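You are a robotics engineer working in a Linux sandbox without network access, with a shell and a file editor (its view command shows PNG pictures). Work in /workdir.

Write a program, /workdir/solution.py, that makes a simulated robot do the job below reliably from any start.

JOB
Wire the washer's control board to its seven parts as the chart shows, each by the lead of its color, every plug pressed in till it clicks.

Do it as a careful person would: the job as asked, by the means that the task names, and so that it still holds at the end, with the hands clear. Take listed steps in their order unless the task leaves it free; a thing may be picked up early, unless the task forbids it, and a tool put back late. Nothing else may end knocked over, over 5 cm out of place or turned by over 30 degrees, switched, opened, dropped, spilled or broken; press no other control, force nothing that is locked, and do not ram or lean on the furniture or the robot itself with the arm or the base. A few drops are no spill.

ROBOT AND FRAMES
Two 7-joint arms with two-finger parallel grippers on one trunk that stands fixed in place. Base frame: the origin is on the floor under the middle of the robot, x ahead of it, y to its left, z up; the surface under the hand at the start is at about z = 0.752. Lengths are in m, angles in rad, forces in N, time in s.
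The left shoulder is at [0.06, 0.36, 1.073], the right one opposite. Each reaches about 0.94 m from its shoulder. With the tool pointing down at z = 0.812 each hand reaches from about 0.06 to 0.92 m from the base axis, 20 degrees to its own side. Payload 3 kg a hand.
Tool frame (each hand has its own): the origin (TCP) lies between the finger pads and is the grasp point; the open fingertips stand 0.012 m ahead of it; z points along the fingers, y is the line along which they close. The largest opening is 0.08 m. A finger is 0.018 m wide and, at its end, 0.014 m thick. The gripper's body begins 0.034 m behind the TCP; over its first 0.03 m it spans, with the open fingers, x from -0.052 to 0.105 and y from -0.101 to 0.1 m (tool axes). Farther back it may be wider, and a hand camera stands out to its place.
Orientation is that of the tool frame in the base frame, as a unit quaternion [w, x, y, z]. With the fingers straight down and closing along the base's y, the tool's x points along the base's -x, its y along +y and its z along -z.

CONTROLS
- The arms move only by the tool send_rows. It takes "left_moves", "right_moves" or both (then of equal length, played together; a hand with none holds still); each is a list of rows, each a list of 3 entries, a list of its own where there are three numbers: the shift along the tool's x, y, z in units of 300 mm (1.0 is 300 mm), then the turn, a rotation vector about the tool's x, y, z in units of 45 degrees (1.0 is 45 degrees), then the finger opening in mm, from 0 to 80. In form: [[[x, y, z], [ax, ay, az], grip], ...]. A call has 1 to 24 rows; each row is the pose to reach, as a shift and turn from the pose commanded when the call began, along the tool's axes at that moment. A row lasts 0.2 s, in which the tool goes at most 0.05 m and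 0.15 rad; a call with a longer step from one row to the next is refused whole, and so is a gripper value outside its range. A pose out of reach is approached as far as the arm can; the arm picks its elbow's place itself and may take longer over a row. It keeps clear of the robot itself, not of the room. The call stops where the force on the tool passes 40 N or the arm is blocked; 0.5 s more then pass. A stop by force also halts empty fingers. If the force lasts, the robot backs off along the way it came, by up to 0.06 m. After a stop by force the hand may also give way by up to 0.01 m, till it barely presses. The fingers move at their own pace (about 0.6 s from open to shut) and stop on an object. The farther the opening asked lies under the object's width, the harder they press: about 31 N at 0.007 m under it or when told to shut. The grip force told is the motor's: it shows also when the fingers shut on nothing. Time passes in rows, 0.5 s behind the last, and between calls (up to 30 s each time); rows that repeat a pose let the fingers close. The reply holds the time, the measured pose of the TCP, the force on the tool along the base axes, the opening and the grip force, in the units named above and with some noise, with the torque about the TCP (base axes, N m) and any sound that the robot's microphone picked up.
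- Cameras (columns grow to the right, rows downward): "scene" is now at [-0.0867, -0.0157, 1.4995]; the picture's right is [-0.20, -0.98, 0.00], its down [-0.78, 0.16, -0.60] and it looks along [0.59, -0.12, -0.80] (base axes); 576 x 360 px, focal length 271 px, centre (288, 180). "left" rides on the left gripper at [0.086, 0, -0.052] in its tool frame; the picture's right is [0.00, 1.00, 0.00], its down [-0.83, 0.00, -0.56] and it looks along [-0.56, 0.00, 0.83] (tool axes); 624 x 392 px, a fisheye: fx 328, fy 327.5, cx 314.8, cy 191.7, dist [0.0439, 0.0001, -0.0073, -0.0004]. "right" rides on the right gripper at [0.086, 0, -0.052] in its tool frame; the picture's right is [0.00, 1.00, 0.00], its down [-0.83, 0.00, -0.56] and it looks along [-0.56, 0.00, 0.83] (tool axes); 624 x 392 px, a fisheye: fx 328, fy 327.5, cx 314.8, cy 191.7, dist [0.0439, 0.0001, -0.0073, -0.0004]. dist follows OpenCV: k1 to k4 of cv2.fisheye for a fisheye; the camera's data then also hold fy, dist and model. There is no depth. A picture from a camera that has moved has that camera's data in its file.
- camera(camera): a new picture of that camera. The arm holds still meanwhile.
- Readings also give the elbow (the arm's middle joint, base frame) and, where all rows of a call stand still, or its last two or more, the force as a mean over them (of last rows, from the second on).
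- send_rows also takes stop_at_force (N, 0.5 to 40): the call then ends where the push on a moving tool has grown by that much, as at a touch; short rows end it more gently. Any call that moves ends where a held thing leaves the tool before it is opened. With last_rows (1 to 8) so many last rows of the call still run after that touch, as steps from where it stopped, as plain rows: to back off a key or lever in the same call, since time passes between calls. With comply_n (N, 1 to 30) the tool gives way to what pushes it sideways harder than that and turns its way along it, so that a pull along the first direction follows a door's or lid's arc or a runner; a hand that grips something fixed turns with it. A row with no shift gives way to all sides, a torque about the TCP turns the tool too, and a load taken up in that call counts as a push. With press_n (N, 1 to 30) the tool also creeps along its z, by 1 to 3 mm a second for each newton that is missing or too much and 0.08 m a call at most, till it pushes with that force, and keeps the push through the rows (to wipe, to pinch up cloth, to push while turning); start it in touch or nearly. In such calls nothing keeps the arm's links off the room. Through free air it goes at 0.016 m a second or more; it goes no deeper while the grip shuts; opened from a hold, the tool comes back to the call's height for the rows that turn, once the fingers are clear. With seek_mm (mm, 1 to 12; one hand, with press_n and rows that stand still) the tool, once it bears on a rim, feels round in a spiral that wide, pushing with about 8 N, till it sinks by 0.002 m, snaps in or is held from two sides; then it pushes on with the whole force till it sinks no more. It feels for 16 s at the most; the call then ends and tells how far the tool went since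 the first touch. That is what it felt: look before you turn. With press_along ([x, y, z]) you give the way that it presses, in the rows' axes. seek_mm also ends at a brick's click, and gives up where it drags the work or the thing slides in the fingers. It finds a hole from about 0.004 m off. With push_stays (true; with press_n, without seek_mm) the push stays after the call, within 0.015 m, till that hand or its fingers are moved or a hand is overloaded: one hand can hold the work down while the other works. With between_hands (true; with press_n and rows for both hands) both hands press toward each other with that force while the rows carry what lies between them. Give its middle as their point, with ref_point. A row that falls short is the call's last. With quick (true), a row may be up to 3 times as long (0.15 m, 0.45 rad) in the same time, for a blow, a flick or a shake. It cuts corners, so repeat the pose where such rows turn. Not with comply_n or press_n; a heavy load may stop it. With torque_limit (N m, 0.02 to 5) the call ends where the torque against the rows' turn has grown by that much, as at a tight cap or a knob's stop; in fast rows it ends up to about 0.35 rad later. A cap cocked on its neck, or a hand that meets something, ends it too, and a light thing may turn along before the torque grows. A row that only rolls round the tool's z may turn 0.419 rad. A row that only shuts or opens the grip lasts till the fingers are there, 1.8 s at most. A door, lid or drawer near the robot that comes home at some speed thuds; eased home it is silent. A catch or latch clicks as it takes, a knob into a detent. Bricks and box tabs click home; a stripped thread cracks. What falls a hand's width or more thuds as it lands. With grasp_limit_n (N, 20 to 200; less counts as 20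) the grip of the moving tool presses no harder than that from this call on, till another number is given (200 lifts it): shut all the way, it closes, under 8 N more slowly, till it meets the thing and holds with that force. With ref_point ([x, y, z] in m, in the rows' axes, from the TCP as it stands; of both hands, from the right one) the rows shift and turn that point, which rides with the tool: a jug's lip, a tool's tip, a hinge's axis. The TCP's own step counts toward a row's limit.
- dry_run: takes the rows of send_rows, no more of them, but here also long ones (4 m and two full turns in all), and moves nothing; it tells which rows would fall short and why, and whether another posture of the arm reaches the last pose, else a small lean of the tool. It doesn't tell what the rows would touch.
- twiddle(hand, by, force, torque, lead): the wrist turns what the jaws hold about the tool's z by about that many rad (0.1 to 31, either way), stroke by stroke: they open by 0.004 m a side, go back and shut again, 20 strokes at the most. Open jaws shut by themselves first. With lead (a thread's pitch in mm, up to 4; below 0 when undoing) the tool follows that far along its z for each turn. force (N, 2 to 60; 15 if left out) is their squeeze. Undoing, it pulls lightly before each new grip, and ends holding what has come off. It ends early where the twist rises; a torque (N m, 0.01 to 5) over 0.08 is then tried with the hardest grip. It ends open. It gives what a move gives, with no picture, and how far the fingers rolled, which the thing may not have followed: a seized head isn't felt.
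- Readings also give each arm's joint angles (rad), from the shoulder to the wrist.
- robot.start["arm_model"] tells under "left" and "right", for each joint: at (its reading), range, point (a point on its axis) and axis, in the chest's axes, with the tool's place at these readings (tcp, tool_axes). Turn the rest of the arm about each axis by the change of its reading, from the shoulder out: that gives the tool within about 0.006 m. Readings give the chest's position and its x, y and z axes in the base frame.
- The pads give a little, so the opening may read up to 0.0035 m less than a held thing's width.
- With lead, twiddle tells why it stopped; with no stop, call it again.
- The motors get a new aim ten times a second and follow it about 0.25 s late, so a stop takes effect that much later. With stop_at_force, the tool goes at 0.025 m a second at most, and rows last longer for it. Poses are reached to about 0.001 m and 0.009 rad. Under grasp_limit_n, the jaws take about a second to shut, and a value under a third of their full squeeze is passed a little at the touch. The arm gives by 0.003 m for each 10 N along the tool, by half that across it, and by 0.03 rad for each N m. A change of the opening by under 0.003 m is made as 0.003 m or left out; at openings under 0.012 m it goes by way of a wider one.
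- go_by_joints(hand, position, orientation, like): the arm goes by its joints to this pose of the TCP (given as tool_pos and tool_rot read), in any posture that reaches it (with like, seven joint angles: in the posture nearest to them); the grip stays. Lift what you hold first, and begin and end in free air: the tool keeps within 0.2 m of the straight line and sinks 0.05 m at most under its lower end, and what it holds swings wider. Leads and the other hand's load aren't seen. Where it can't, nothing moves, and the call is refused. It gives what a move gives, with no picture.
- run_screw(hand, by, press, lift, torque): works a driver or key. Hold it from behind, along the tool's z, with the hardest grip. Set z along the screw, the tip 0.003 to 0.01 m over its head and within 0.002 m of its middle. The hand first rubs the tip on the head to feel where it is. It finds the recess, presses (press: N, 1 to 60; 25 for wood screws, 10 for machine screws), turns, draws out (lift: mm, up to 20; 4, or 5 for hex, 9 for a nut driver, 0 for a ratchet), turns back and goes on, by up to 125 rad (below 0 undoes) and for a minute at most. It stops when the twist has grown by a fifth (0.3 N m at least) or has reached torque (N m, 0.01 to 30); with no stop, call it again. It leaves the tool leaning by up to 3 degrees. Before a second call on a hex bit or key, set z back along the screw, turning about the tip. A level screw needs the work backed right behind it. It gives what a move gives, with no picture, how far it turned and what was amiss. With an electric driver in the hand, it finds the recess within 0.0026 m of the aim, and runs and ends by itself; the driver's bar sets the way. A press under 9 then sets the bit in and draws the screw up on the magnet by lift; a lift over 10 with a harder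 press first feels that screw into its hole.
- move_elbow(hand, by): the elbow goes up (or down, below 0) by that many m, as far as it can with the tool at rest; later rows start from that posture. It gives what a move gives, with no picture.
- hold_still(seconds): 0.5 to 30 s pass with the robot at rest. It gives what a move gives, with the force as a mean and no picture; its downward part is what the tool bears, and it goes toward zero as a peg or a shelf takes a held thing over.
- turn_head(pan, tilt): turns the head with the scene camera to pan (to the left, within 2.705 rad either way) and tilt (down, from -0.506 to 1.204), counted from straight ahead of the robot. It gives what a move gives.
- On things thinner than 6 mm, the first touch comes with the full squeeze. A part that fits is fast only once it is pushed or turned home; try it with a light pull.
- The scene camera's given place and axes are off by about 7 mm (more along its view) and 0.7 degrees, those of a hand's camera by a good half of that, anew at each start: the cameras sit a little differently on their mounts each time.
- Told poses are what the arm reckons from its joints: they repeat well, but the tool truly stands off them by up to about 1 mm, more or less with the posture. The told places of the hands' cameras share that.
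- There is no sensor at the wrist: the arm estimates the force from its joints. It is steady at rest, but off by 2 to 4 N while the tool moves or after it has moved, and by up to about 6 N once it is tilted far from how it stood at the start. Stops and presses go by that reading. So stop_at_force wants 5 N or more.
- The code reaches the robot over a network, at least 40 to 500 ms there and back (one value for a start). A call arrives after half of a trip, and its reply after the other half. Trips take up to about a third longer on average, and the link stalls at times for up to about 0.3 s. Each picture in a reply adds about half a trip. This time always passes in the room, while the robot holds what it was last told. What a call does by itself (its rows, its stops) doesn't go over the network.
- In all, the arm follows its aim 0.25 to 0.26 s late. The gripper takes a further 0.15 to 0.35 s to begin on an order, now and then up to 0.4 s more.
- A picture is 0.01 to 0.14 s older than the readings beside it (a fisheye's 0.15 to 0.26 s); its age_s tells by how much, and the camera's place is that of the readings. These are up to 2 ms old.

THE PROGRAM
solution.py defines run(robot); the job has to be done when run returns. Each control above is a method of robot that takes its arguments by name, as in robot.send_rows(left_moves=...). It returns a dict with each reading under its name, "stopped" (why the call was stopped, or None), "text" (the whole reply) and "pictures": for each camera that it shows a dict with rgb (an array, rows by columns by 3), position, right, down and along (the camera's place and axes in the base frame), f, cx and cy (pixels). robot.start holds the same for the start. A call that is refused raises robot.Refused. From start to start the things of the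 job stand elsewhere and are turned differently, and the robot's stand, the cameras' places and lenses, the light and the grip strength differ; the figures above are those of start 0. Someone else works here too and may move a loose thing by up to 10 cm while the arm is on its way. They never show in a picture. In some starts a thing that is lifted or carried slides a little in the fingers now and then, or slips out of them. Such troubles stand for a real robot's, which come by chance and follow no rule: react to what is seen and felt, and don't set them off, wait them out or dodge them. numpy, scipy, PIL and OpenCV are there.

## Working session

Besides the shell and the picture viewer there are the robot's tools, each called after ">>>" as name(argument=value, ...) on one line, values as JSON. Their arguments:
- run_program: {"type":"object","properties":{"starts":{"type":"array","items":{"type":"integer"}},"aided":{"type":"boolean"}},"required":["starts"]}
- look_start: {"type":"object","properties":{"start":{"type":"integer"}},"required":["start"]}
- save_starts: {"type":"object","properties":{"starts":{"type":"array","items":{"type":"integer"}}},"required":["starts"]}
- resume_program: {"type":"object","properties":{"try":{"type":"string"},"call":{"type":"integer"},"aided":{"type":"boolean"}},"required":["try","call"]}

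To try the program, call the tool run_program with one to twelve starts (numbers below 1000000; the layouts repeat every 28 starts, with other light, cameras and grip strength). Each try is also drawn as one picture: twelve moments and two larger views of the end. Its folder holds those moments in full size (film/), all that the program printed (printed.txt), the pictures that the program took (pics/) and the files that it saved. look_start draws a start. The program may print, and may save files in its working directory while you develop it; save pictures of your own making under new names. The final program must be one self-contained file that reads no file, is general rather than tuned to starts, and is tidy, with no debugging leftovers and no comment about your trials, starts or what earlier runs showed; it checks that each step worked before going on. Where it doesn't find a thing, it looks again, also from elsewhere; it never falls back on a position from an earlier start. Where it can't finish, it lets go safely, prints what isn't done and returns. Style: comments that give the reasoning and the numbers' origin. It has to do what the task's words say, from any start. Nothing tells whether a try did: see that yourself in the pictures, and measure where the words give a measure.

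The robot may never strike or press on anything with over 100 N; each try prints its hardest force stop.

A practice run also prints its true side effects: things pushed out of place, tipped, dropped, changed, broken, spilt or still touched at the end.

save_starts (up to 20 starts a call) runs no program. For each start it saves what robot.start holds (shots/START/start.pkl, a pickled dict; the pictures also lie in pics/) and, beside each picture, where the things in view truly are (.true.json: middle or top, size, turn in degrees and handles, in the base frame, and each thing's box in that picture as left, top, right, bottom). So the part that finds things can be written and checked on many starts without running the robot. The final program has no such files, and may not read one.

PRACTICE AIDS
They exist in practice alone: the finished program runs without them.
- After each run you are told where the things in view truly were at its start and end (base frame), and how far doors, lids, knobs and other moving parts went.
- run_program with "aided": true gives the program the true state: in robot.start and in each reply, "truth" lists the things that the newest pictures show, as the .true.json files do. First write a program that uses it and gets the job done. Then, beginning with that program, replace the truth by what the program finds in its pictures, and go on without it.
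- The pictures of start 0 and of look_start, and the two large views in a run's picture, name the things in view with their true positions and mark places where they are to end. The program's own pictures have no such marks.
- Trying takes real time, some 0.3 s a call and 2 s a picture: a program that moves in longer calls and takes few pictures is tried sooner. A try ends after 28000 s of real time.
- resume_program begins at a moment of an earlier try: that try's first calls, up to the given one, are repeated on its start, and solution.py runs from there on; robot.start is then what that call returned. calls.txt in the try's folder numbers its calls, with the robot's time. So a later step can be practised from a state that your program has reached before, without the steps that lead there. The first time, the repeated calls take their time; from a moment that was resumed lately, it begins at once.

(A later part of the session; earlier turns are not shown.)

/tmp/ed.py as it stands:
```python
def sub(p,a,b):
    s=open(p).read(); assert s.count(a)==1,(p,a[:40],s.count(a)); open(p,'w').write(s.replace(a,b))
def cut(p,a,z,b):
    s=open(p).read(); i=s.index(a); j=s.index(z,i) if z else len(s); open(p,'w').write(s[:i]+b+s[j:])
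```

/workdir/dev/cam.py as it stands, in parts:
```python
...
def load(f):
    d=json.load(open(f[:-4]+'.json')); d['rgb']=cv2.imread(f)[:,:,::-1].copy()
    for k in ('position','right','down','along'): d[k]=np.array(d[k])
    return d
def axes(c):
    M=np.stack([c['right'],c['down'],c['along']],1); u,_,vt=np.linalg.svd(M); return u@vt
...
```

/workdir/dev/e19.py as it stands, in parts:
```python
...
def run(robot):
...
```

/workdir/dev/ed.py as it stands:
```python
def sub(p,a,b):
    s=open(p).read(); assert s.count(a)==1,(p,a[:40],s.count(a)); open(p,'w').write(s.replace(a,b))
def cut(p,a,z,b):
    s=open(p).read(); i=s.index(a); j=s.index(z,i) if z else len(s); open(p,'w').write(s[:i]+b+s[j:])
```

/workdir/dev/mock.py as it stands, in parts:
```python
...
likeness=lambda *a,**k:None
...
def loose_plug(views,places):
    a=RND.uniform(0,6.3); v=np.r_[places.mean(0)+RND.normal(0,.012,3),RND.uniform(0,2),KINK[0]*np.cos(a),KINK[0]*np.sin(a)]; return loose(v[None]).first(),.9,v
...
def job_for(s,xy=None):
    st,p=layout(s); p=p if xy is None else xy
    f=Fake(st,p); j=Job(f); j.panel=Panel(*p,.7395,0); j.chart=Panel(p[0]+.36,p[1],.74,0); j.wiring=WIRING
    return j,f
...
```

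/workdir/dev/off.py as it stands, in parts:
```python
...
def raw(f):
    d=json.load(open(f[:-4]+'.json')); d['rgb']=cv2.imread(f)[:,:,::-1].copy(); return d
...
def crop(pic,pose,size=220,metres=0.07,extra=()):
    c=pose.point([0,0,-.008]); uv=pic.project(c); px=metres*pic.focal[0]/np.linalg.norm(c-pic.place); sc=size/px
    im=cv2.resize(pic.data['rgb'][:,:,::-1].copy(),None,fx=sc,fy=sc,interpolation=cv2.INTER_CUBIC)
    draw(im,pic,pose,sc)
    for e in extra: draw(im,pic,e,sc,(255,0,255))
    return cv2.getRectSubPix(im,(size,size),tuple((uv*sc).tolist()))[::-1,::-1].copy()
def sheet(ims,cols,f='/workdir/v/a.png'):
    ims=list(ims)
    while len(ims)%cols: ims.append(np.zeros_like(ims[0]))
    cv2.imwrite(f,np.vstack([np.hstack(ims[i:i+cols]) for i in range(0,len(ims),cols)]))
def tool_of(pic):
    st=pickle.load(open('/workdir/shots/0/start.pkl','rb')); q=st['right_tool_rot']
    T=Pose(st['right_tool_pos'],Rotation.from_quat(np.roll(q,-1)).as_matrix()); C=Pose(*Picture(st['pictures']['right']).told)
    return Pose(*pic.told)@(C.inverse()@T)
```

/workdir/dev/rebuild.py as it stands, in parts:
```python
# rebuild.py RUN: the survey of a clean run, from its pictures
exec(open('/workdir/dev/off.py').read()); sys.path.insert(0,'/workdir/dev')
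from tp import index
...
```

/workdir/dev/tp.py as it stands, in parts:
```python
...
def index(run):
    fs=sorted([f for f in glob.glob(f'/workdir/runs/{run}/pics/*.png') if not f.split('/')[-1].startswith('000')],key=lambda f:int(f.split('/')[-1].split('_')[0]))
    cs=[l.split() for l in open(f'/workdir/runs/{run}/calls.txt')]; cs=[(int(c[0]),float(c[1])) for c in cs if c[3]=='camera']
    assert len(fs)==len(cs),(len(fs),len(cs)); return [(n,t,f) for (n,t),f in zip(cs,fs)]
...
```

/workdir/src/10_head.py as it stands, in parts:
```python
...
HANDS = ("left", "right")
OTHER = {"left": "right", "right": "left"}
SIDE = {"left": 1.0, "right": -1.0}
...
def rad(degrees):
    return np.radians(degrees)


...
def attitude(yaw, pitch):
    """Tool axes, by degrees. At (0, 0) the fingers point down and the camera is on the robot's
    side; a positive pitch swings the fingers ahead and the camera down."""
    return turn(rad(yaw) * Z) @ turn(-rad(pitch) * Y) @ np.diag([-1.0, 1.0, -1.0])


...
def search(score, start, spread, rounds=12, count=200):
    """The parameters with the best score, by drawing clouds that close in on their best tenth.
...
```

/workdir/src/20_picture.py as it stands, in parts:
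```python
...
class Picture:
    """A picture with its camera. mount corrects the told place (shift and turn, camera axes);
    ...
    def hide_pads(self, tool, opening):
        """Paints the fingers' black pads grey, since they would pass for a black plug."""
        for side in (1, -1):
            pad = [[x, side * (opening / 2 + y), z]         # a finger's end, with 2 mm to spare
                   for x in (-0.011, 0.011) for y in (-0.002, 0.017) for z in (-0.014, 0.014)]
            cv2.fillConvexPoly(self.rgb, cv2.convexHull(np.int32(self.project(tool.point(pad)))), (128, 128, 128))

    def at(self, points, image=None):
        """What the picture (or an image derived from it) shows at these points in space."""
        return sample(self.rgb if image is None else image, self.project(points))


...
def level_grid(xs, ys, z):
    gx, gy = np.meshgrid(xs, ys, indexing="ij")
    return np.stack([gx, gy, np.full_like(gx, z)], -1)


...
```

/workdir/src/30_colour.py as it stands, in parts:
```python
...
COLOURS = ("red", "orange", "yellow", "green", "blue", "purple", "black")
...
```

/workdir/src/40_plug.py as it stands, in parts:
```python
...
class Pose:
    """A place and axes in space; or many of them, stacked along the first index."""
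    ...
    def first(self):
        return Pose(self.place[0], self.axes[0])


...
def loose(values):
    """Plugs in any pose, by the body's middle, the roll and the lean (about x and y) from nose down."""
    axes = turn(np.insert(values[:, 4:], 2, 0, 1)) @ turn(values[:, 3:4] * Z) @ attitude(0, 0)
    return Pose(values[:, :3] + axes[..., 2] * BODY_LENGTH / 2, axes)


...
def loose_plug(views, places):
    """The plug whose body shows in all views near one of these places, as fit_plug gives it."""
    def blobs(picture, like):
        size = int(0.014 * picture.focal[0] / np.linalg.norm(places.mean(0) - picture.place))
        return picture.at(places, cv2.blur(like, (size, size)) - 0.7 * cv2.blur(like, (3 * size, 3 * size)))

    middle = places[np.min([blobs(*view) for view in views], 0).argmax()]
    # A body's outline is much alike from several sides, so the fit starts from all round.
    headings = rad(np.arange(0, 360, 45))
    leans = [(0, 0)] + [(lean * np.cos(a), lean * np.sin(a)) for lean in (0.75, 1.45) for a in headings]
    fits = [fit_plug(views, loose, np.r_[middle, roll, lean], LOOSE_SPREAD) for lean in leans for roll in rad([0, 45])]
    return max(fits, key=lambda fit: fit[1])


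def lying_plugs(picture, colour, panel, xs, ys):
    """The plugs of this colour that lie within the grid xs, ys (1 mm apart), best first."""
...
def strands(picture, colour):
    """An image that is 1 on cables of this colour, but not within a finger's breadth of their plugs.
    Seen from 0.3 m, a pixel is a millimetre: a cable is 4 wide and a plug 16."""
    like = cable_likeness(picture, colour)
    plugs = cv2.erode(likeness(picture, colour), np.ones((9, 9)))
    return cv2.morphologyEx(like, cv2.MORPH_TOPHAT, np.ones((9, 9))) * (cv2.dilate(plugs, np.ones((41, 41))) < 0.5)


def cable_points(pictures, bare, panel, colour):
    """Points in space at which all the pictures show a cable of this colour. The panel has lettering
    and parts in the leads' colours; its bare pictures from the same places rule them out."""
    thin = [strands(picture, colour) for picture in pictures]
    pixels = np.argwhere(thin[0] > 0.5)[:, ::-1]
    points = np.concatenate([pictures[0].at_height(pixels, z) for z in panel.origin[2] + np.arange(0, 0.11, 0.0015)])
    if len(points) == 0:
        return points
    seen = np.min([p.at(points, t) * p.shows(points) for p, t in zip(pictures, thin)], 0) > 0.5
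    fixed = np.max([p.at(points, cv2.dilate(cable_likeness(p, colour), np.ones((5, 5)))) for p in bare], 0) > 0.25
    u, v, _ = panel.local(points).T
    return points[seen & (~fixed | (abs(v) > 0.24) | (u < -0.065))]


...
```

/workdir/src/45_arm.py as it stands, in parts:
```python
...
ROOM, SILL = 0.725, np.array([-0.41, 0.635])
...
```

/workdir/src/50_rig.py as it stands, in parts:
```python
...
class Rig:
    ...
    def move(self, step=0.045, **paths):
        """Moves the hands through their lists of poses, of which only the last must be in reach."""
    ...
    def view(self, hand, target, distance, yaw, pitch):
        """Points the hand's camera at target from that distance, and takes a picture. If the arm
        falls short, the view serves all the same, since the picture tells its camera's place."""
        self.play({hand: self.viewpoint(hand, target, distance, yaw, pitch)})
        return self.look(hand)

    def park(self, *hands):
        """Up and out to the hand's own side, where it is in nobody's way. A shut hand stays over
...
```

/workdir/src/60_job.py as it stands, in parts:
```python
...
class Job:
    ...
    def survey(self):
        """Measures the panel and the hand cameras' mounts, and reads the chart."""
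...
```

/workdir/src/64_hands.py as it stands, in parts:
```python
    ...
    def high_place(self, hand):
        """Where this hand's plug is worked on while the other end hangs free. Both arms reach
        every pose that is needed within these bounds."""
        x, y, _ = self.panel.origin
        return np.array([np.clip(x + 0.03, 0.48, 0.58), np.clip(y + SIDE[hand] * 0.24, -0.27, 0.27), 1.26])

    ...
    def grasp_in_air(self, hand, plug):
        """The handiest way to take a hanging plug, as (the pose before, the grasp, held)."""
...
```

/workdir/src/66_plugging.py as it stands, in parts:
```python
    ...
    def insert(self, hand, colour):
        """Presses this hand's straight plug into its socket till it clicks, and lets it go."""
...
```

View /workdir/v/a.png

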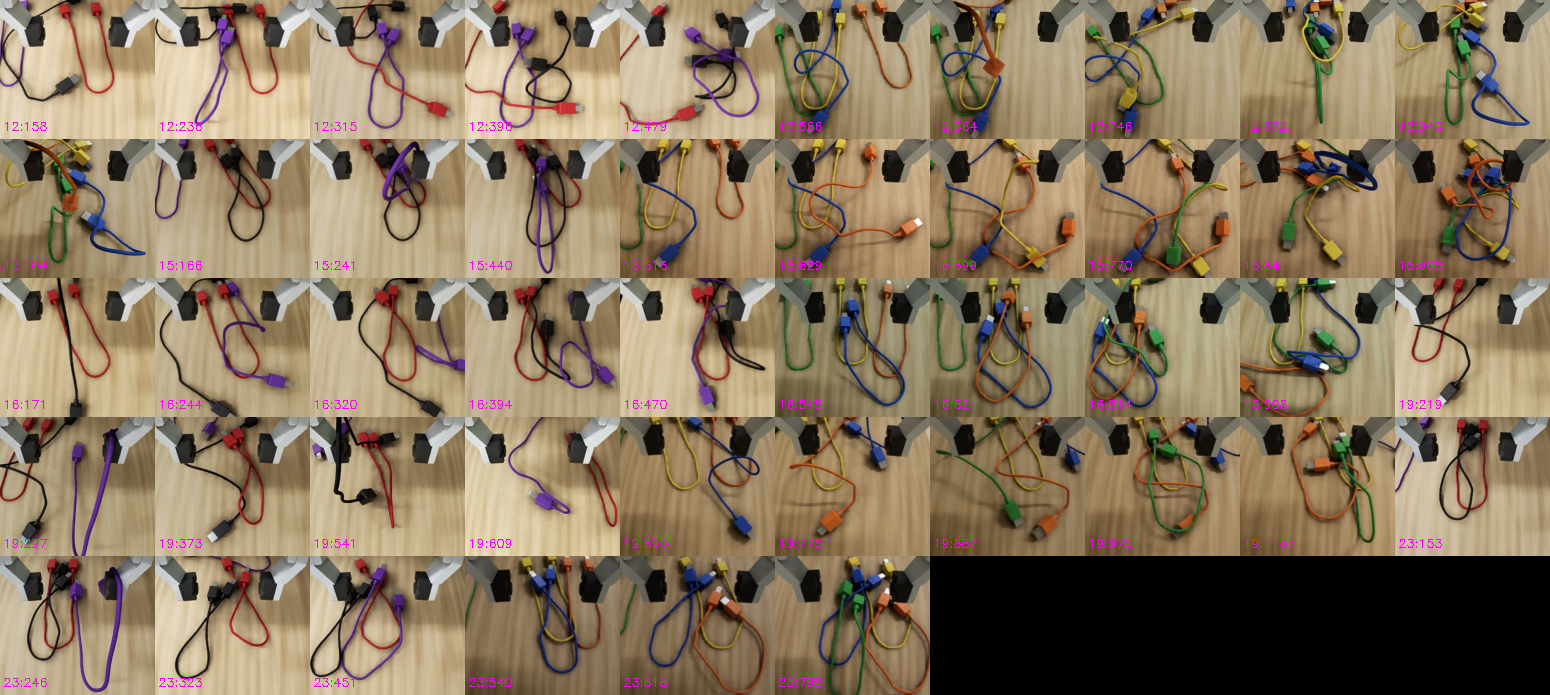

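```bash
cd /workdir
for s in 2016 2017 2036; do echo == $s; python3 dev/tp.py 034_start$s 85 3000 0 | tr '|' '\n' | sed 's/ *\]//' | awk '{printf "%d:%s%s ", $2,substr($3,index($3,"_")+1,1),$NF}' | cut -c1-2600; echo; done
```

```text
== 2016
92:l1.15 99:l0.98 101:l0.98 104:l0.96 107:l0.98 112:l0.91 137:l1.36 138:r1.26 183:r1.02 186:r1.02 205:r0.95 267:l1. 267:r1.1 339:l1.15 344:l0.99 346:l0.98 349:l0.98 356:l0.91 381:l1.36 382:r1.26 423:r1.02 426:r1.02 441:r0.95 504:l1. 504:r1.1 582:l1.15 586:l0.98 588:l0.98 594:l0.91 618:l1.37 619:r1.26 663:r1.02 673:r1.02 688:r0.95 750:l1. 750:r1.1 824:l1.15 831:l0.91 856:l1.36 857:r1.26 900:r1.02 910:r1.02 916:r0.94 965:l1.02 966:r1.11 1028:l1.15 1034:r1.15 1037:r0.99 1040:r0.99 1043:r0.98 1049:r0.91 1078:l1.26 1079:r1.37 1117:l1.02 1120:l1.02 1130:l0.94 1179:l1.09 1180:r1. 1266:r1.15 1269:r0.99 1272:r0.98 1278:r0.91 1309:l1.26 1310:r1.36 1349:l1.02 1360:l1.02 1371:l0.94 1427:l1.11 1427:r1.02 1489:r1.15 1496:r0.86 1543:l1.02 1554:l1.02 1561:l0.91 1600:l1.36 1601:r1.26 1644:r1.02 1647:r1.02 1658:r1.02 1661:r1.02 1681:r1.02 1684:r1.02 1708:r1.02 1723:r1.01 1759:r1.02 1762:r1.02 1798:r1.12 1801:r1.07 1807:r1.07 1823:l1.11 1826:l1.07 1832:l1.07 1841:r1.15 1849:l1.07 1857:r1.08 1869:l1.11 1873:l1.07 1878:l1.07 1882:l1.11 1886:l1.07 1891:l1.07 1956:l1.15 1972:l0.91 2004:l1.36 2004:r1.26 2036:r1.02 2039:r1.02 2050:r1.02 2053:r1.02 2070:r1.02 2073:r1.02 2088:r1.02 2091:r1.02 2099:r1.01 2145:l1. 2145:r1.1 2229:l1.07 2237:r1.07 0:  

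== 2017
85:l0.92 87:l0.98 92:l0.91 114:l1.36 114:r1.26 139:r1.02 141:r1.02 153:r0.94 190:l1. 190:r1.1 252:l1.15 257:l0.98 259:l0.93 261:l0.98 266:l0.91 288:l1.37 288:r1.26 313:r1.02 315:r1.02 322:r0.94 362:l1.02 362:r1.12 424:l1.15 428:l0.92 431:l0.98 435:l0.91 465:l1.36 465:r1.26 491:r1.02 493:r1.02 504:r0.94 547:l1. 547:r1.1 611:l1.15 617:l0.91 639:l1.37 639:r1.26 665:r1.02 667:r1.02 673:r0.94 708:l1. 708:r1.09 765:l1.15 774:r1.15 777:r0.99 778:r0.98 780:r0.98 785:r0.91 808:l1.26 808:r1.36 834:l1.02 836:l1.02 848:l0.94 881:l1.11 881:r1.02 943:r1.15 945:r0.99 947:r0.99 953:r0.91 983:l1.26 983:r1.37 1012:l1.02 1014:l1.02 1023:l0.94 1115:l1.36 1115:r1.26 1144:r1.02 1146:r1.02 1158:r0.87 1190:l1.02 1191:r1.12 1244:r1.15 1249:r0.91 1271:l1.26 1271:r1.36 1297:l1.02 1299:l1.02 1311:l0.95 1350:l1.09 1350:r1. 1413:l1.07 1420:r1.07 0:  

== 2036
86:l1.07 92:l1.15 98:l0.99 100:l0.98 103:l0.95 107:l0.98 113:l0.91 139:l1.36 140:r1.26 185:r1.02 188:r1.02 195:r0.94 244:l1.02 245:r1.11 309:l1.15 314:l0.98 316:l0.98 322:l0.91 354:l1.36 354:r1.26 394:r1.02 397:r1.02 409:r0.94 456:l1. 456:r1.1 566:l1. 567:r1.09 634:l1.15 642:l0.91 669:l1.36 670:r1.26 702:r1.02 705:r1.02 712:r0.93 757:l1. 758:r1.1 827:l1.15 840:r1.15 844:r0.98 847:r0.99 850:r0.99 857:r0.91 883:l1.26 884:r1.36 919:l1.02 922:l1.02 933:l0.94 981:l1.09 981:r1. 1071:r1.16 1075:r0.99 1077:r0.98 1084:r0.91 1111:l1.26 1112:r1.37 1146:l1.02 1149:l1.02 1155:l0.94 1196:l1.11 1197:r1.02 1270:r1.15 1282:r0.91 1316:l1.26 1317:r1.37 1351:l1.02 1354:l1.02 1360:l0.95 1408:l1.09 1409:r1. 1483:r1.15 1499:l1.07 1509:r1.07 1521:r1.11 1525:r1.07 1531:r1.07 1535:r1.11 1538:r1.07 1544:r1.07 1552:l1.11 1556:l1.07 1562:l1.07 1566:l1.11 1570:l1.07 1575:l1.07 1584:l1.15 1590:l0.91 1616:l1.36 1617:r1.26 1656:r1.02 1659:r1.02 1666:r0.94 1712:l1. 1712:r1.1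 1787:l1.07 1797:r1.07 0:  
```

View /workdir/runs/034_start2016/film.png

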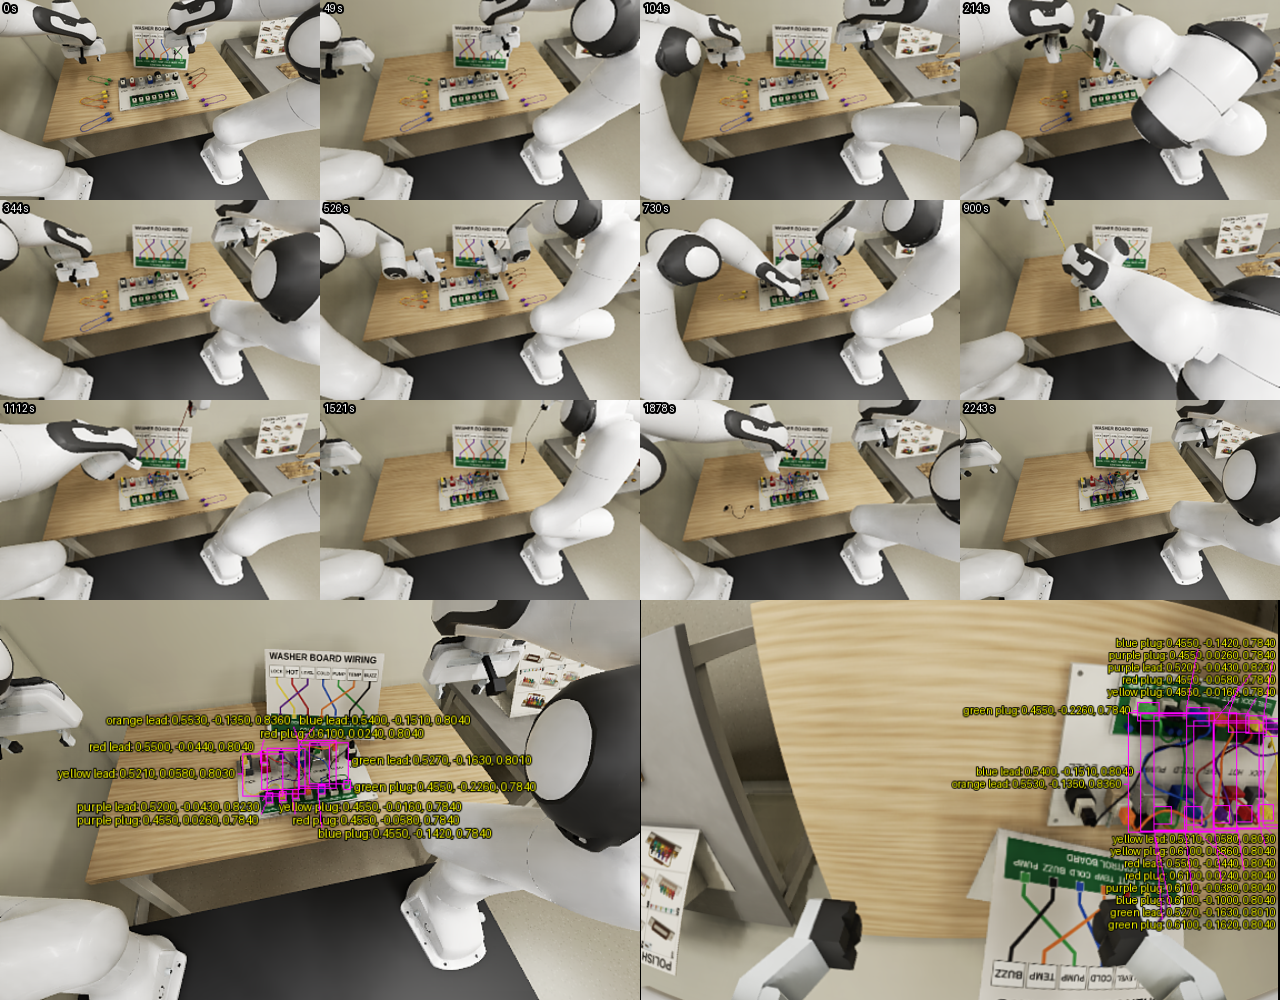

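```bash
cd /workdir && cat > dev/tq.py <<'E'
# tq.py cols scale RUN t[l|r] ... (RUN may change in the list)
import sys; sys.path.insert(0,'/workdir/dev')
from tp import *
cols,sc=int(sys.argv[1]),float(sys.argv[2]); ims=[]
for a in sys.argv[3:]:
    if 'start' in a: run=a; I=index(run); continue
    h={'l':'left','r':'right','s':'scene'}.get(a[-1],''); t=float(a.rstrip('lrs'))
    n,tt,f=min([x for x in I if h in x[2].split('/')[-1]],key=lambda x:abs(x[1]-t-.5))
    im=cv2.imread(f); im=im if 'scene' in f else im[::-1,::-1].copy()
    im=cv2.resize(im,(int(624*sc),int(392*sc)),interpolation=cv2.INTER_AREA); cv2.putText(im,f'{run.split("start")[1]} #{n} {tt:.0f}s {f.split("_")[-1][0]}',(3,14),0,.5,(255,0,255),1); ims.append(im)
while len(ims)%cols: ims.append(np.zeros_like(ims[0]))
cv2.imwrite('/workdir/v/a.png',np.vstack([np.hstack(ims[i:i+cols]) for i in range(0,len(ims),cols)]))
E
python3 dev/tq.py 4 .62 034_start2016 1644 1647 1661 1681 1684 1708 1723 1762 2039 2073 2091 034_start2017 1014 1023 1146 034_start2036 456l 566l
```

```text
(no output)
```

View /workdir/v/a.png

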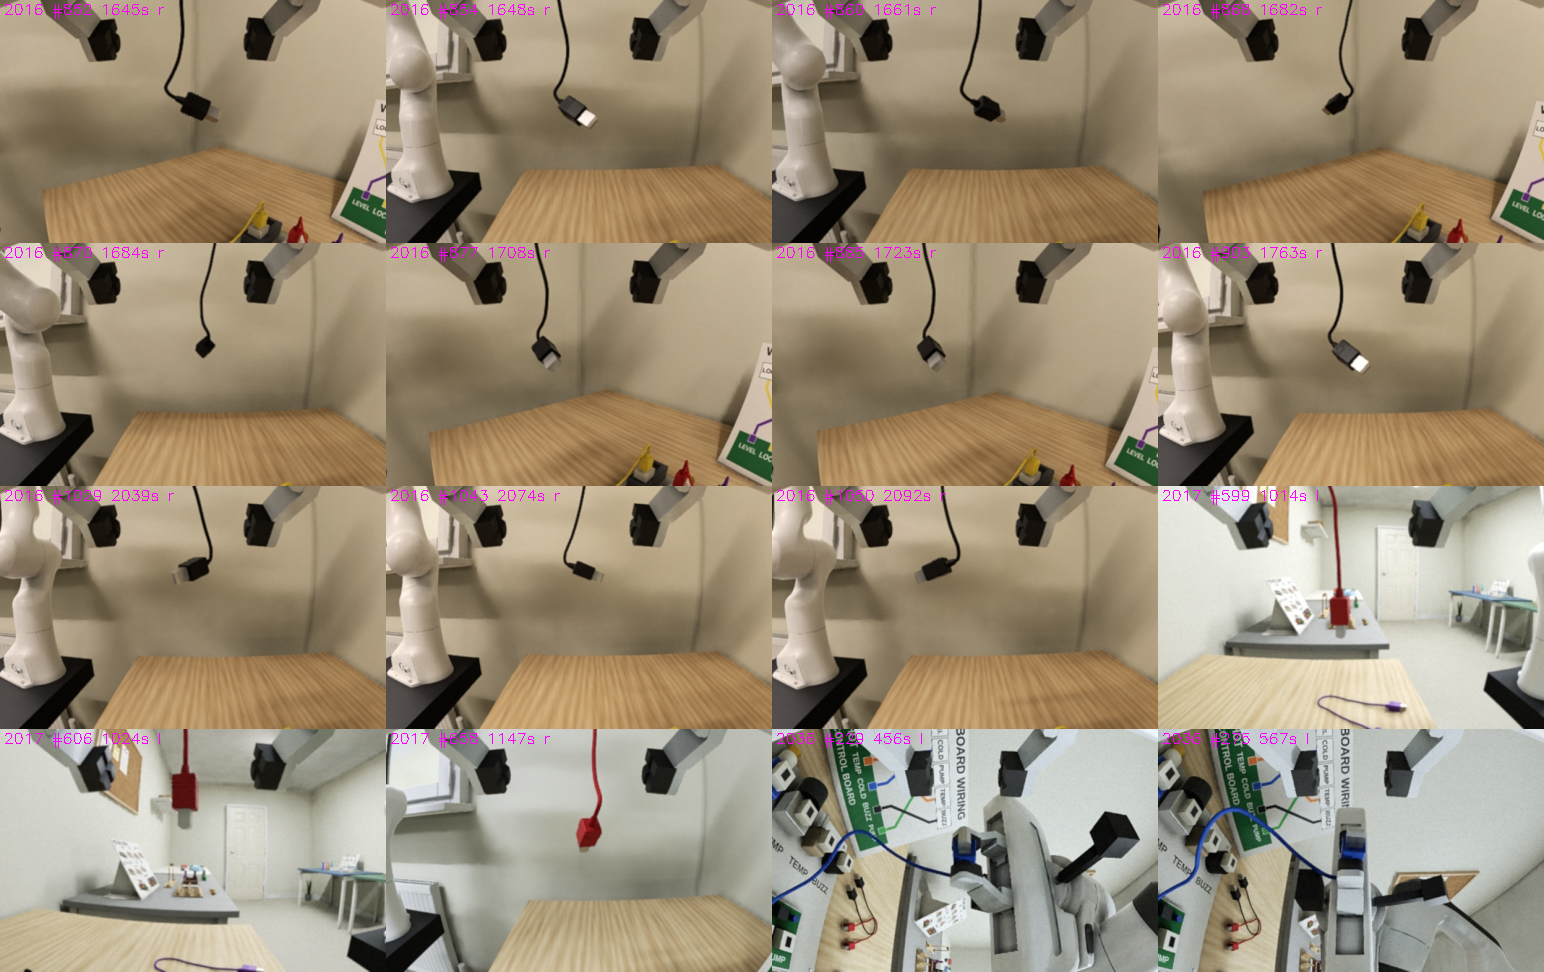

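```bash
cd /workdir && awk '$1>=868 && $1<=904 {printf "%s:%.1f:%s ", $1,$2-p,substr($4,1,1)} {p=$2} END{print ""}' runs/034_start2016/calls.txt; cat > dev/t40.py <<'E'
__name__='x'; exec(open('/workdir/dev/mock.py').read())
for xy,hand in (((.455,-.1),'right'),((.455,-.1),'left'),((.605,0),'right'),((.355,.05),'left')):
    xy=np.array(xy); j,f=job_for(0,xy); rig=j.rig
    for h in HANDS: rig.arms[h].limit=ROOM+SIDE[h]*xy[1]; rig.arms[h].sill=SILL+xy
    rig.park(*HANDS); side=SIDE[hand]; top=j.high_place(OTHER[hand]); guess=top+[0,side*.02,-.28]
    rig.move(**{hand:[Pose(guess + [-0.03, side * 0.26, 0.1], attitude(-side * 50, 40))]})
    for yaw in (50,90): rig.view(hand,guess,.2,-side*yaw,45)
    print(xy,hand,np.round(f.q[hand],2),'low',round(f.low,2)); t=time.time()
    for lean in (35,60,80):
        row=''
        for az in range(0,360,30):
            n=0
            for roll in (0,30,60):
                d=np.array([np.cos(rad(az)),-side*np.sin(rad(az)),0]); ax=np.cross(-Z,d)*rad(lean)
                P=loose(np.r_[guess-.02*Z,rad(roll),ax[:2]][None]).first()
                try: j.grasp_in_air(hand,P); n+=1
                except Trouble: pass
            row+=f'{az}:{n} '
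        print('  ',lean,row)
    print(time.time()-t)
E
python3 dev/t40.py
```

```text
868:0.4:c 869:2.4:s 870:0.4:c 871:8.6:s 872:1.2:s 873:4.6:s 874:4.9:s 875:2.1:s 876:2.2:s 877:0.4:c 878:1.6:g 879:1.6:g 880:2.0:g 881:2.1:g 882:2.7:g 883:3.0:g 884:1.2:s 885:0.4:c 886:8.1:s 887:1.4:g 888:1.9:g 889:1.9:g 890:2.2:g 891:3.6:s 892:1.3:g 893:1.5:g 894:1.5:g 895:1.3:g 896:1.5:g 897:1.5:g 898:3.0:s 899:3.5:s 900:2.3:s 901:0.3:c 902:2.5:s 903:0.4:c 904:5.0:s 
[ 0.455 -0.1  ] right [ 0.26 -0.02  0.37  2.3   1.15  0.69 -1.81] low 1.35
   35 0:2 30:3 60:3 90:3 120:3 150:3 180:3 210:2 240:1 270:3 300:3 330:3 
   60 0:1 30:2 60:3 90:3 120:3 150:3 180:3 210:1 240:1 270:2 300:3 330:0 
   80 0:0 30:0 60:2 90:2 120:2 150:1 180:1 210:1 240:1 270:2 300:1 330:0 
5.841623544692993
[ 0.455 -0.1  ] left [ 0.58  0.21  0.27  2.04  1.06  0.52 -1.6 ] low 1.35
   35 0:3 30:3 60:3 90:3 120:3 150:3 180:2 210:1 240:0 270:1 300:3 330:3 
   60 0:0 30:2 60:3 90:3 120:3 150:3 180:2 210:0 240:0 270:1 300:2 330:2 
   80 0:0 30:1 60:2 90:1 120:2 150:1 180:2 210:0 240:0 270:1 300:2 330:0 
6.1897430419921875
[0.605 0.   ] right [ 0.29  0.37  0.43  1.84  0.85  0.61 -1.55] low 1.34
   35 0:3 30:3 60:3 90:3 120:3 150:3 180:2 210:0 240:0 270:1 300:3 330:3 
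   60 0:1 30:2 60:3 90:3 120:3 150:3 180:1 210:0 240:0 270:1 300:2 330:2 
   80 0:0 30:1 60:2 90:1 120:2 150:2 180:1 210:0 240:0 270:1 300:2 330:2 
6.4464147090911865
[0.355 0.05 ] left [-0.61  0.21  1.38  2.25  0.91  0.46 -1.61] low 1.34
   35 0:1 30:2 60:3 90:3 120:3 150:3 180:3 210:1 240:1 270:2 300:2 330:1 
   60 0:0 30:1 60:3 90:3 120:3 150:3 180:2 210:1 240:0 270:2 300:2 330:0 
   80 0:0 30:1 60:1 90:2 120:1 150:2 180:2 210:1 240:0 270:2 300:3 330:0 
6.489101886749268
```

```bash
cd /workdir && cat > dev/t41.py <<'E'
exec(open('/workdir/dev/off.py').read()); sys.path.insert(0,'/workdir/dev')
from tp import index
run='034_start2016'; S=pickle.load(open(f'/workdir/dev/state_{run}.pkl','rb')); I={n:f for n,t,f in index(run)}; T={n:t for n,t,f in index(run)}
ns=[n for n in I if 1640<T[n]<1765 or 2030<T[n]<2095]; ims=[]
for a,b in zip(ns[::2],ns[1::2]):
    ps=[Picture(raw(I[n]),S['mount']['right'],S['white']['right']) for n in (a,b)]
    for p in ps: p.hide_pads(tool_of(p),.07)
    views=[(p,likeness(p,'black')) for p in ps]; span=np.arange(-.09,.091,.003); guess=np.array([.485,.14-.02,.98])
    P,sc,v=loose_plug(views,guess+np.stack(np.meshgrid(span,span,span),-1).reshape(-1,3)); z=P.axes[:,2]
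    print(a,round(sc,2),v,'lean',round(np.degrees(np.arccos(-z[2]))),'az',round(np.degrees(np.arctan2(z[1],z[0]))),tool_of(ps[1]).place); ims+=[crop(p,P,180) for p in ps]
sheet(ims,6)
E
python3 dev/t41.py; cat > dev/t42.py <<'E'
__name__='x'; exec(open('/workdir/dev/mock.py').read())
for xy,hand in (((.455,-.1),'right'),((.455,-.1),'left'),((.605,0),'right'),((.355,.05),'left'),((.405,-.15),'right')):
    xy=np.array(xy); j,f=job_for(0,xy); rig=j.rig
    for h in HANDS: rig.arms[h].limit=ROOM+SIDE[h]*xy[1]; rig.arms[h].sill=SILL+xy
    rig.park(*HANDS); side=SIDE[hand]; top=j.high_place(OTHER[hand]); guess=top+[0,side*.02,-.28]; print(xy,hand)
    for k in range(6):
        s=f.swings
        rig.move(**{hand:[Pose(guess + [-0.03, side * 0.26, 0.1], attitude(-side * 50, 40))]})
        for yaw in (50,90): rig.view(hand,guess,.2,-side*yaw,45)
        print('  ',np.round(f.q[hand],2),'low',round(f.low,2),f.swings-s)
        if k%2: rig.park(hand)
E
python3 dev/t42.py
```

```text
852 0.7 [ 0.4875  0.1078  0.9932  0.055  -0.551  -0.992 ] lean 65 az -29 [0.4846 0.02   1.0434]
858 0.88 [ 0.5153  0.1269  0.9927  1.2642  0.5931 -0.9934] lean 66 az 31 [0.4847 0.0207 1.0431]
868 0.79 [ 0.5068  0.1654  0.9924  0.9518 -1.8928 -0.1934] lean 109 az -84 [0.484  0.0199 1.0421]
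877 0.86 [ 0.4591  0.1321  0.994   0.4398 -1.4601  0.8196] lean 96 az -119 [0.4235 0.0424 1.0398]
901 0.63 [ 0.4888  0.1077  0.9909 -0.0709 -0.672  -0.8563] lean 62 az -38 [0.4845 0.0205 1.0423]
1027 0.64 [ 0.4933  0.1098  1.0193 -0.7414 -0.8971  0.8717] lean 72 az -134 [0.4851 0.0198 1.043 ]
1033 0.74 [ 0.5139  0.1407  1.0193  0.0456 -1.3602  0.4531] lean 82 az -108 [0.485  0.0202 1.0423]
1041 0.89 [ 0.4977  0.1641  1.0171  1.5631  0.055  -1.2042] lean 69 az 3 [0.4851 0.021  1.0432]
1048 0.83 [0.4647 0.1195 1.0174 1.2474 0.3732 1.1099] lean 67 az 161 [0.4847 0.0209 1.0418]
[ 0.455 -0.1  ] right
   [ 0.26 -0.02  0.37  2.3   1.15  0.69 -1.81] low 1.35 3
   [ 0.21 -0.02  0.42  2.3   1.15  0.69 -1.81] low 1.35 0
   [ 0.37 -0.02  0.27  2.3   1.14  0.68 -1.8 ] low 1.35 0
   [ 0.33 -0.02  0.3   2.3   1.14  0.68 -1.8 ] low 1.35 0
   [ 0.58 -0.02  0.06  2.3   1.14  0.68 -1.8 ] low 1.35 0
   [ 0.6  -0.02  0.04  2.3   1.14  0.68 -1.8 ] low 1.35 0
[ 0.455 -0.1  ] left
   [ 0.58  0.21  0.27  2.04  1.06  0.52 -1.6 ] low 1.35 9
   [ 0.75  0.21  0.08  2.03  1.1   0.55 -1.62] low 1.35 11
   [ 0.61  0.21  0.23  2.04  1.06  0.52 -1.6 ] low 1.35 6
   [ 0.64  0.21  0.2   2.04  1.07  0.53 -1.6 ] low 1.35 11
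   [ 0.59  0.21  0.25  2.04  1.06  0.52 -1.6 ] low 1.35 6
   [ 0.59  0.21  0.25  2.04  1.06  0.52 -1.6 ] low 1.35 11
[0.605 0.   ] right
   [ 0.29  0.37  0.43  1.84  0.85  0.61 -1.55] low 1.34 0
   [-0.2   0.56  1.    1.89  0.37  0.46 -1.26] low 1.32 0
   [-0.35  0.72  1.17  1.9  -0.01  0.43 -1.01] low 1.29 4
   [-0.34  0.71  1.16  1.9   0.02  0.43 -1.03] low 1.29 4
   [-0.25  0.6   1.05  1.89  0.28  0.45 -1.21] low 1.29 0
   [-0.35  0.72  1.17  1.9  -0.    0.43 -1.02] low 1.29 2
[0.355 0.05 ] left
   [-0.61  0.21  1.38  2.25  0.91  0.46 -1.61] low 1.34 8
   [-1.04 -0.44  1.63  2.2   1.49  0.98 -1.84] low 1.31 7
   [-1.04 -0.71  1.53  2.2   1.65  1.22 -1.84] low 1.25 0
   [-0.6   0.21  1.38  2.25  0.91  0.46 -1.61] low 1.23 5
   [-0.62  0.22  1.39  2.25  0.89  0.45 -1.6 ] low 1.23 7
   [-0.62  0.22  1.39  2.25  0.89  0.45 -1.6 ] low 1.23 8
[ 0.405 -0.15 ] right
   [ 0.13 -0.12  0.4   2.39  1.16  0.78 -1.88] low 1.35 3
   [ 0.07 -0.12  0.46  2.39  1.17  0.78 -1.88] low 1.35 0
   [ 0.22 -0.11  0.32  2.39  1.15  0.77 -1.87] low 1.35 0
   [ 0.18 -0.11  0.35  2.39  1.15  0.77 -1.87] low 1.35 0
   [ 0.41 -0.11  0.13  2.39  1.13  0.75 -1.86] low 1.35 0
   [ 0.42 -0.11  0.12  2.39  1.13  0.75 -1.86] low 1.35 0
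```

View /workdir/v/a.png

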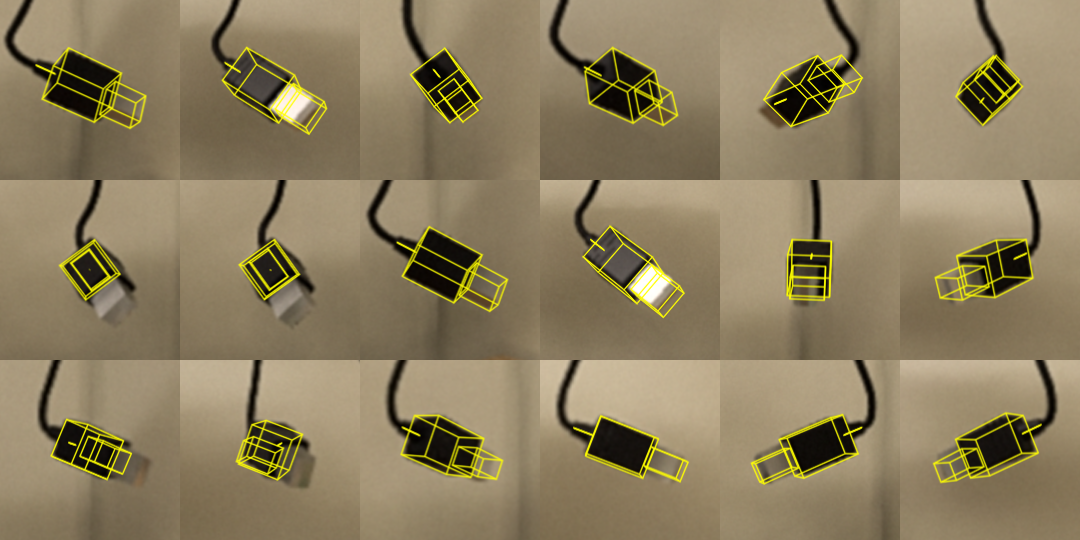

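```bash
cd /workdir && cp -r src keep/src034 && python3 - <<'E'
exec(open('dev/ed.py').read())
# hanging plug: never nose up; riders
sub('src/40_plug.py',"""    return max(fits, key=lambda fit: fit[1])


def lying_plugs""","""    return max(fits, key=lambda fit: fit[1] - (fit[0].axes[2, 2] > 0))      # a hanging nose does not point up


def lying_plugs""")
sub('src/40_plug.py','''def cable_points(''','''def hangs_from(plug, pictures, colour):
    """Whether a cable of this colour hangs over the plug: then it shows at all heights just under it."""
    span = np.arange(-0.04, 0.04, 0.002)
    points = plug.place + np.array([level_grid(span, span, z) for z in np.arange(-0.07, 0, 0.005)])
    seen = np.min([p.at(points, strands(p, colour)) for p in pictures], 0) > 0.5
    return seen.any((1, 2)).mean() > 0.7


def cable_points(''')
E
cat src/20_picture.py | sed -n 1,75p; cat > dev/t43.py <<'E'
exec(open('/workdir/dev/off.py').read()); sys.path.insert(0,'/workdir/dev')
from tp import index
import re
def share(plug,pictures,colour):
    span = np.arange(-0.04, 0.04, 0.002)
    points = plug + np.array([level_grid(span, span, z) for z in np.arange(-0.07, 0, 0.005)])
    seen = np.min([p.at(points, strands(p, colour)) for p in pictures], 0) > 0.5
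    return seen.any((1, 2)).mean()
run='034_start2033'; S=pickle.load(open(f'/workdir/dev/state_{run}.pkl','rb')); I={n:f for n,t,f in index(run)}
ps=[Picture(raw(I[n]),S['mount']['left'],S['white']['left']) for n in (684,692)]
span=np.arange(-.09,.091,.003); P,sc,v=loose_plug([(p,likeness(p,'red')) for p in ps],np.array([.485,-.25,.98])+np.stack(np.meshgrid(span,span,span),-1).reshape(-1,3))
print(sc,{c:round(share(P.place,ps,c),2) for c in COLOURS})
N=0
for d in sorted(glob.glob('/workdir/runs/029_*')+glob.glob('/workdir/runs/03[023]_*')+glob.glob('/workdir/runs/02[4-7]_*')):
    if not os.path.exists(d+'/survey.pkl'): continue
    S=pickle.load(open(d+'/survey.pkl','rb')); F={h:sorted(glob.glob(d+f'/pics/*_{h}.png'),key=lambda f:(len(f),f)) for h in HANDS}
    for l in open(d+'/log.txt'):
        m=re.search(r' catch (left|right) (\w+)',l)
        if m: col=m[2]
        m=re.search(r"fit loose \['([a-z]+)(\d+)', '[a-z]+(\d+)'\] ([\d.]+) \[(.*)\]",l)
        if m and float(m[4])>.5:
            h=m[1]; ps=[Picture(raw(F[h][int(k)]),S['mount'][h],S['white'][h]) for k in (m[2],m[3])]
            for p in ps: p.hide_pads(tool_of(p),.07)
            P=loose(np.array([[float(x) for x in m[5].split()]])).first(); N+=1
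            r={c:round(share(P.place,ps,c),2) for c in COLOURS if c!=col}; r={c:x for c,x in r.items() if x>.3}
            if r: print(d.split('/')[-1],h+m[2],col,r,round(P.place[2],2))
print(N)
E
time python3 dev/t43.py
```

```text
# ---------------------------------------------------------------------------- pictures

class Picture:
    """A picture with its camera. mount corrects the told place (shift and turn, camera axes);
    white is the colour that this camera gives to grey things."""

    def __init__(self, data, mount=np.zeros(6), white=np.ones(3)):
        self.data = data
        self.rgb = np.ascontiguousarray(data["rgb"] / white, np.float32)
        self.size = np.array(self.rgb.shape[1::-1])
        u, _, vt = np.linalg.svd(np.stack([data["right"], data["down"], data["along"]], 1))
        self.told = np.array(data["position"]), u @ vt
        self.focal = np.array([data["f"], data.get("fy", data["f"])])
        self.centre = np.array([data["cx"], data["cy"]])
        self.dist = data.get("dist")
        self.set_mount(mount)

    def set_mount(self, mount):
        place, axes = self.told
        self.place, self.axes = place + axes @ mount[:3], axes @ turn(mount[3:])

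    def _stretch(self, angle):
        k, a2 = self.dist, angle * angle
        return 1 + a2 * (k[0] + a2 * (k[1] + a2 * (k[2] + a2 * k[3])))

    def project(self, points):
        q = (points - self.place) @ self.axes
        if self.dist is None:
            return self.centre + self.focal * q[..., :2] / np.maximum(q[..., 2:], 1e-3)
        r = np.hypot(q[..., :1], q[..., 1:2]) + 1e-9
        angle = np.minimum(np.arctan2(r, q[..., 2:]), 1.5)
        return self.centre + self.focal * q[..., :2] * (angle * self._stretch(angle) / r)

    def ray(self, pixels):
        xy = (np.asarray(pixels, float) - self.centre) / self.focal
        r = np.linalg.norm(xy, axis=-1, keepdims=True) + 1e-9
        if self.dist is None:
            angle = np.arctan(r)
        else:
            angle = r
            for _ in range(6):
                angle = r / self._stretch(angle)
        return np.concatenate([xy * np.sin(angle) / r, np.cos(angle)], -1) @ self.axes.T

    def at_height(self, pixels, z):
        d = self.ray(pixels)
        return self.place + d * (z - self.place[2]) / d[..., 2:]

    def shows(self, points, margin=2):
        uv = self.project(points)
        return np.all((uv > margin) & (uv < self.size - 1 - margin), -1)

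    def hide_pads(self, tool, opening):
        """Paints the fingers' black pads grey, since they would pass for a black plug."""
        for side in (1, -1):
            pad = [[x, side * (opening / 2 + y), z]         # a finger's end, with 2 mm to spare
                   for x in (-0.011, 0.011) for y in (-0.002, 0.017) for z in (-0.014, 0.014)]
            cv2.fillConvexPoly(self.rgb, cv2.convexHull(np.int32(self.project(tool.point(pad)))), (128, 128, 128))

    def at(self, points, image=None):
        """What the picture (or an image derived from it) shows at these points in space."""
        return sample(self.rgb if image is None else image, self.project(points))


def sample(image, pixels):
    flat = pixels.reshape(-1, 2).astype(np.float32)
    count = len(flat)
    # cv2.remap takes only maps with sides under 32767, so the list is folded into rows.
    flat = np.concatenate([flat, np.zeros((-count % 512, 2), np.float32)]).reshape(-1, 512, 2)
    values = cv2.remap(image, flat, None, cv2.INTER_LINEAR, borderMode=cv2.BORDER_REPLICATE)
    return values.reshape((-1,) + image.shape[2:])[:count].reshape(pixels.shape[:-1] + image.shape[2:])


0.8691791390135613 {'red': np.float64(0.0), 'orange': np.float64(0.0), 'yellow': np.float64(0.0), 'green': np.float64(0.0), 'blue': np.float64(0.0), 'purple': np.float64(1.0), 'black': np.float64(0.4)}
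026_start101 left38 red {'purple': np.float64(0.87), 'black': np.float64(0.93)} 0.96
029_start23 right25 orange {'yellow': np.float64(1.0)} 0.96
030_start1 right94 purple {'blue': np.float64(1.0)} 0.97
030_start10 right110 yellow {'blue': np.float64(1.0)} 0.98
032_start12 left130 purple {'red': np.float64(1.0)} 0.96
032_start19 right126 green {'yellow': np.float64(0.33)} 0.93
032_start19 right128 green {'yellow': np.float64(0.33)} 0.93
032_start19 right130 green {'yellow': np.float64(0.4)} 0.93
033_start12 left28 blue {'black': np.float64(0.33)} 0.98
033_start4 right14 orange {'yellow': np.float64(0.33)} 0.96
033_start4 right23 blue {'yellow': np.float64(0.4)} 0.95
033_start7 left19 yellow {'black': np.float64(0.33)} 0.98
545
real	1m14.071s
user	1m11.671s
sys	0m2.621s
```

```bash
cd /workdir && python3 - <<'E'
import glob,cv2,numpy as np
ims=[]
for r,h,k in (('026_start101','left',38),('029_start23','right',25),('030_start1','right',94),('030_start10','right',110),('032_start12','left',130),('026_start101','left',39)):
    f=sorted(glob.glob(f'runs/{r}/pics/*_{h}.png'),key=lambda f:(len(f),f))[k]; ims.append(cv2.resize(cv2.imread(f)[::-1,::-1][:,120:500],None,fx=.65,fy=.65))
cv2.imwrite('v/a.png',np.hstack(ims))
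E
```

```text
(no output)
```

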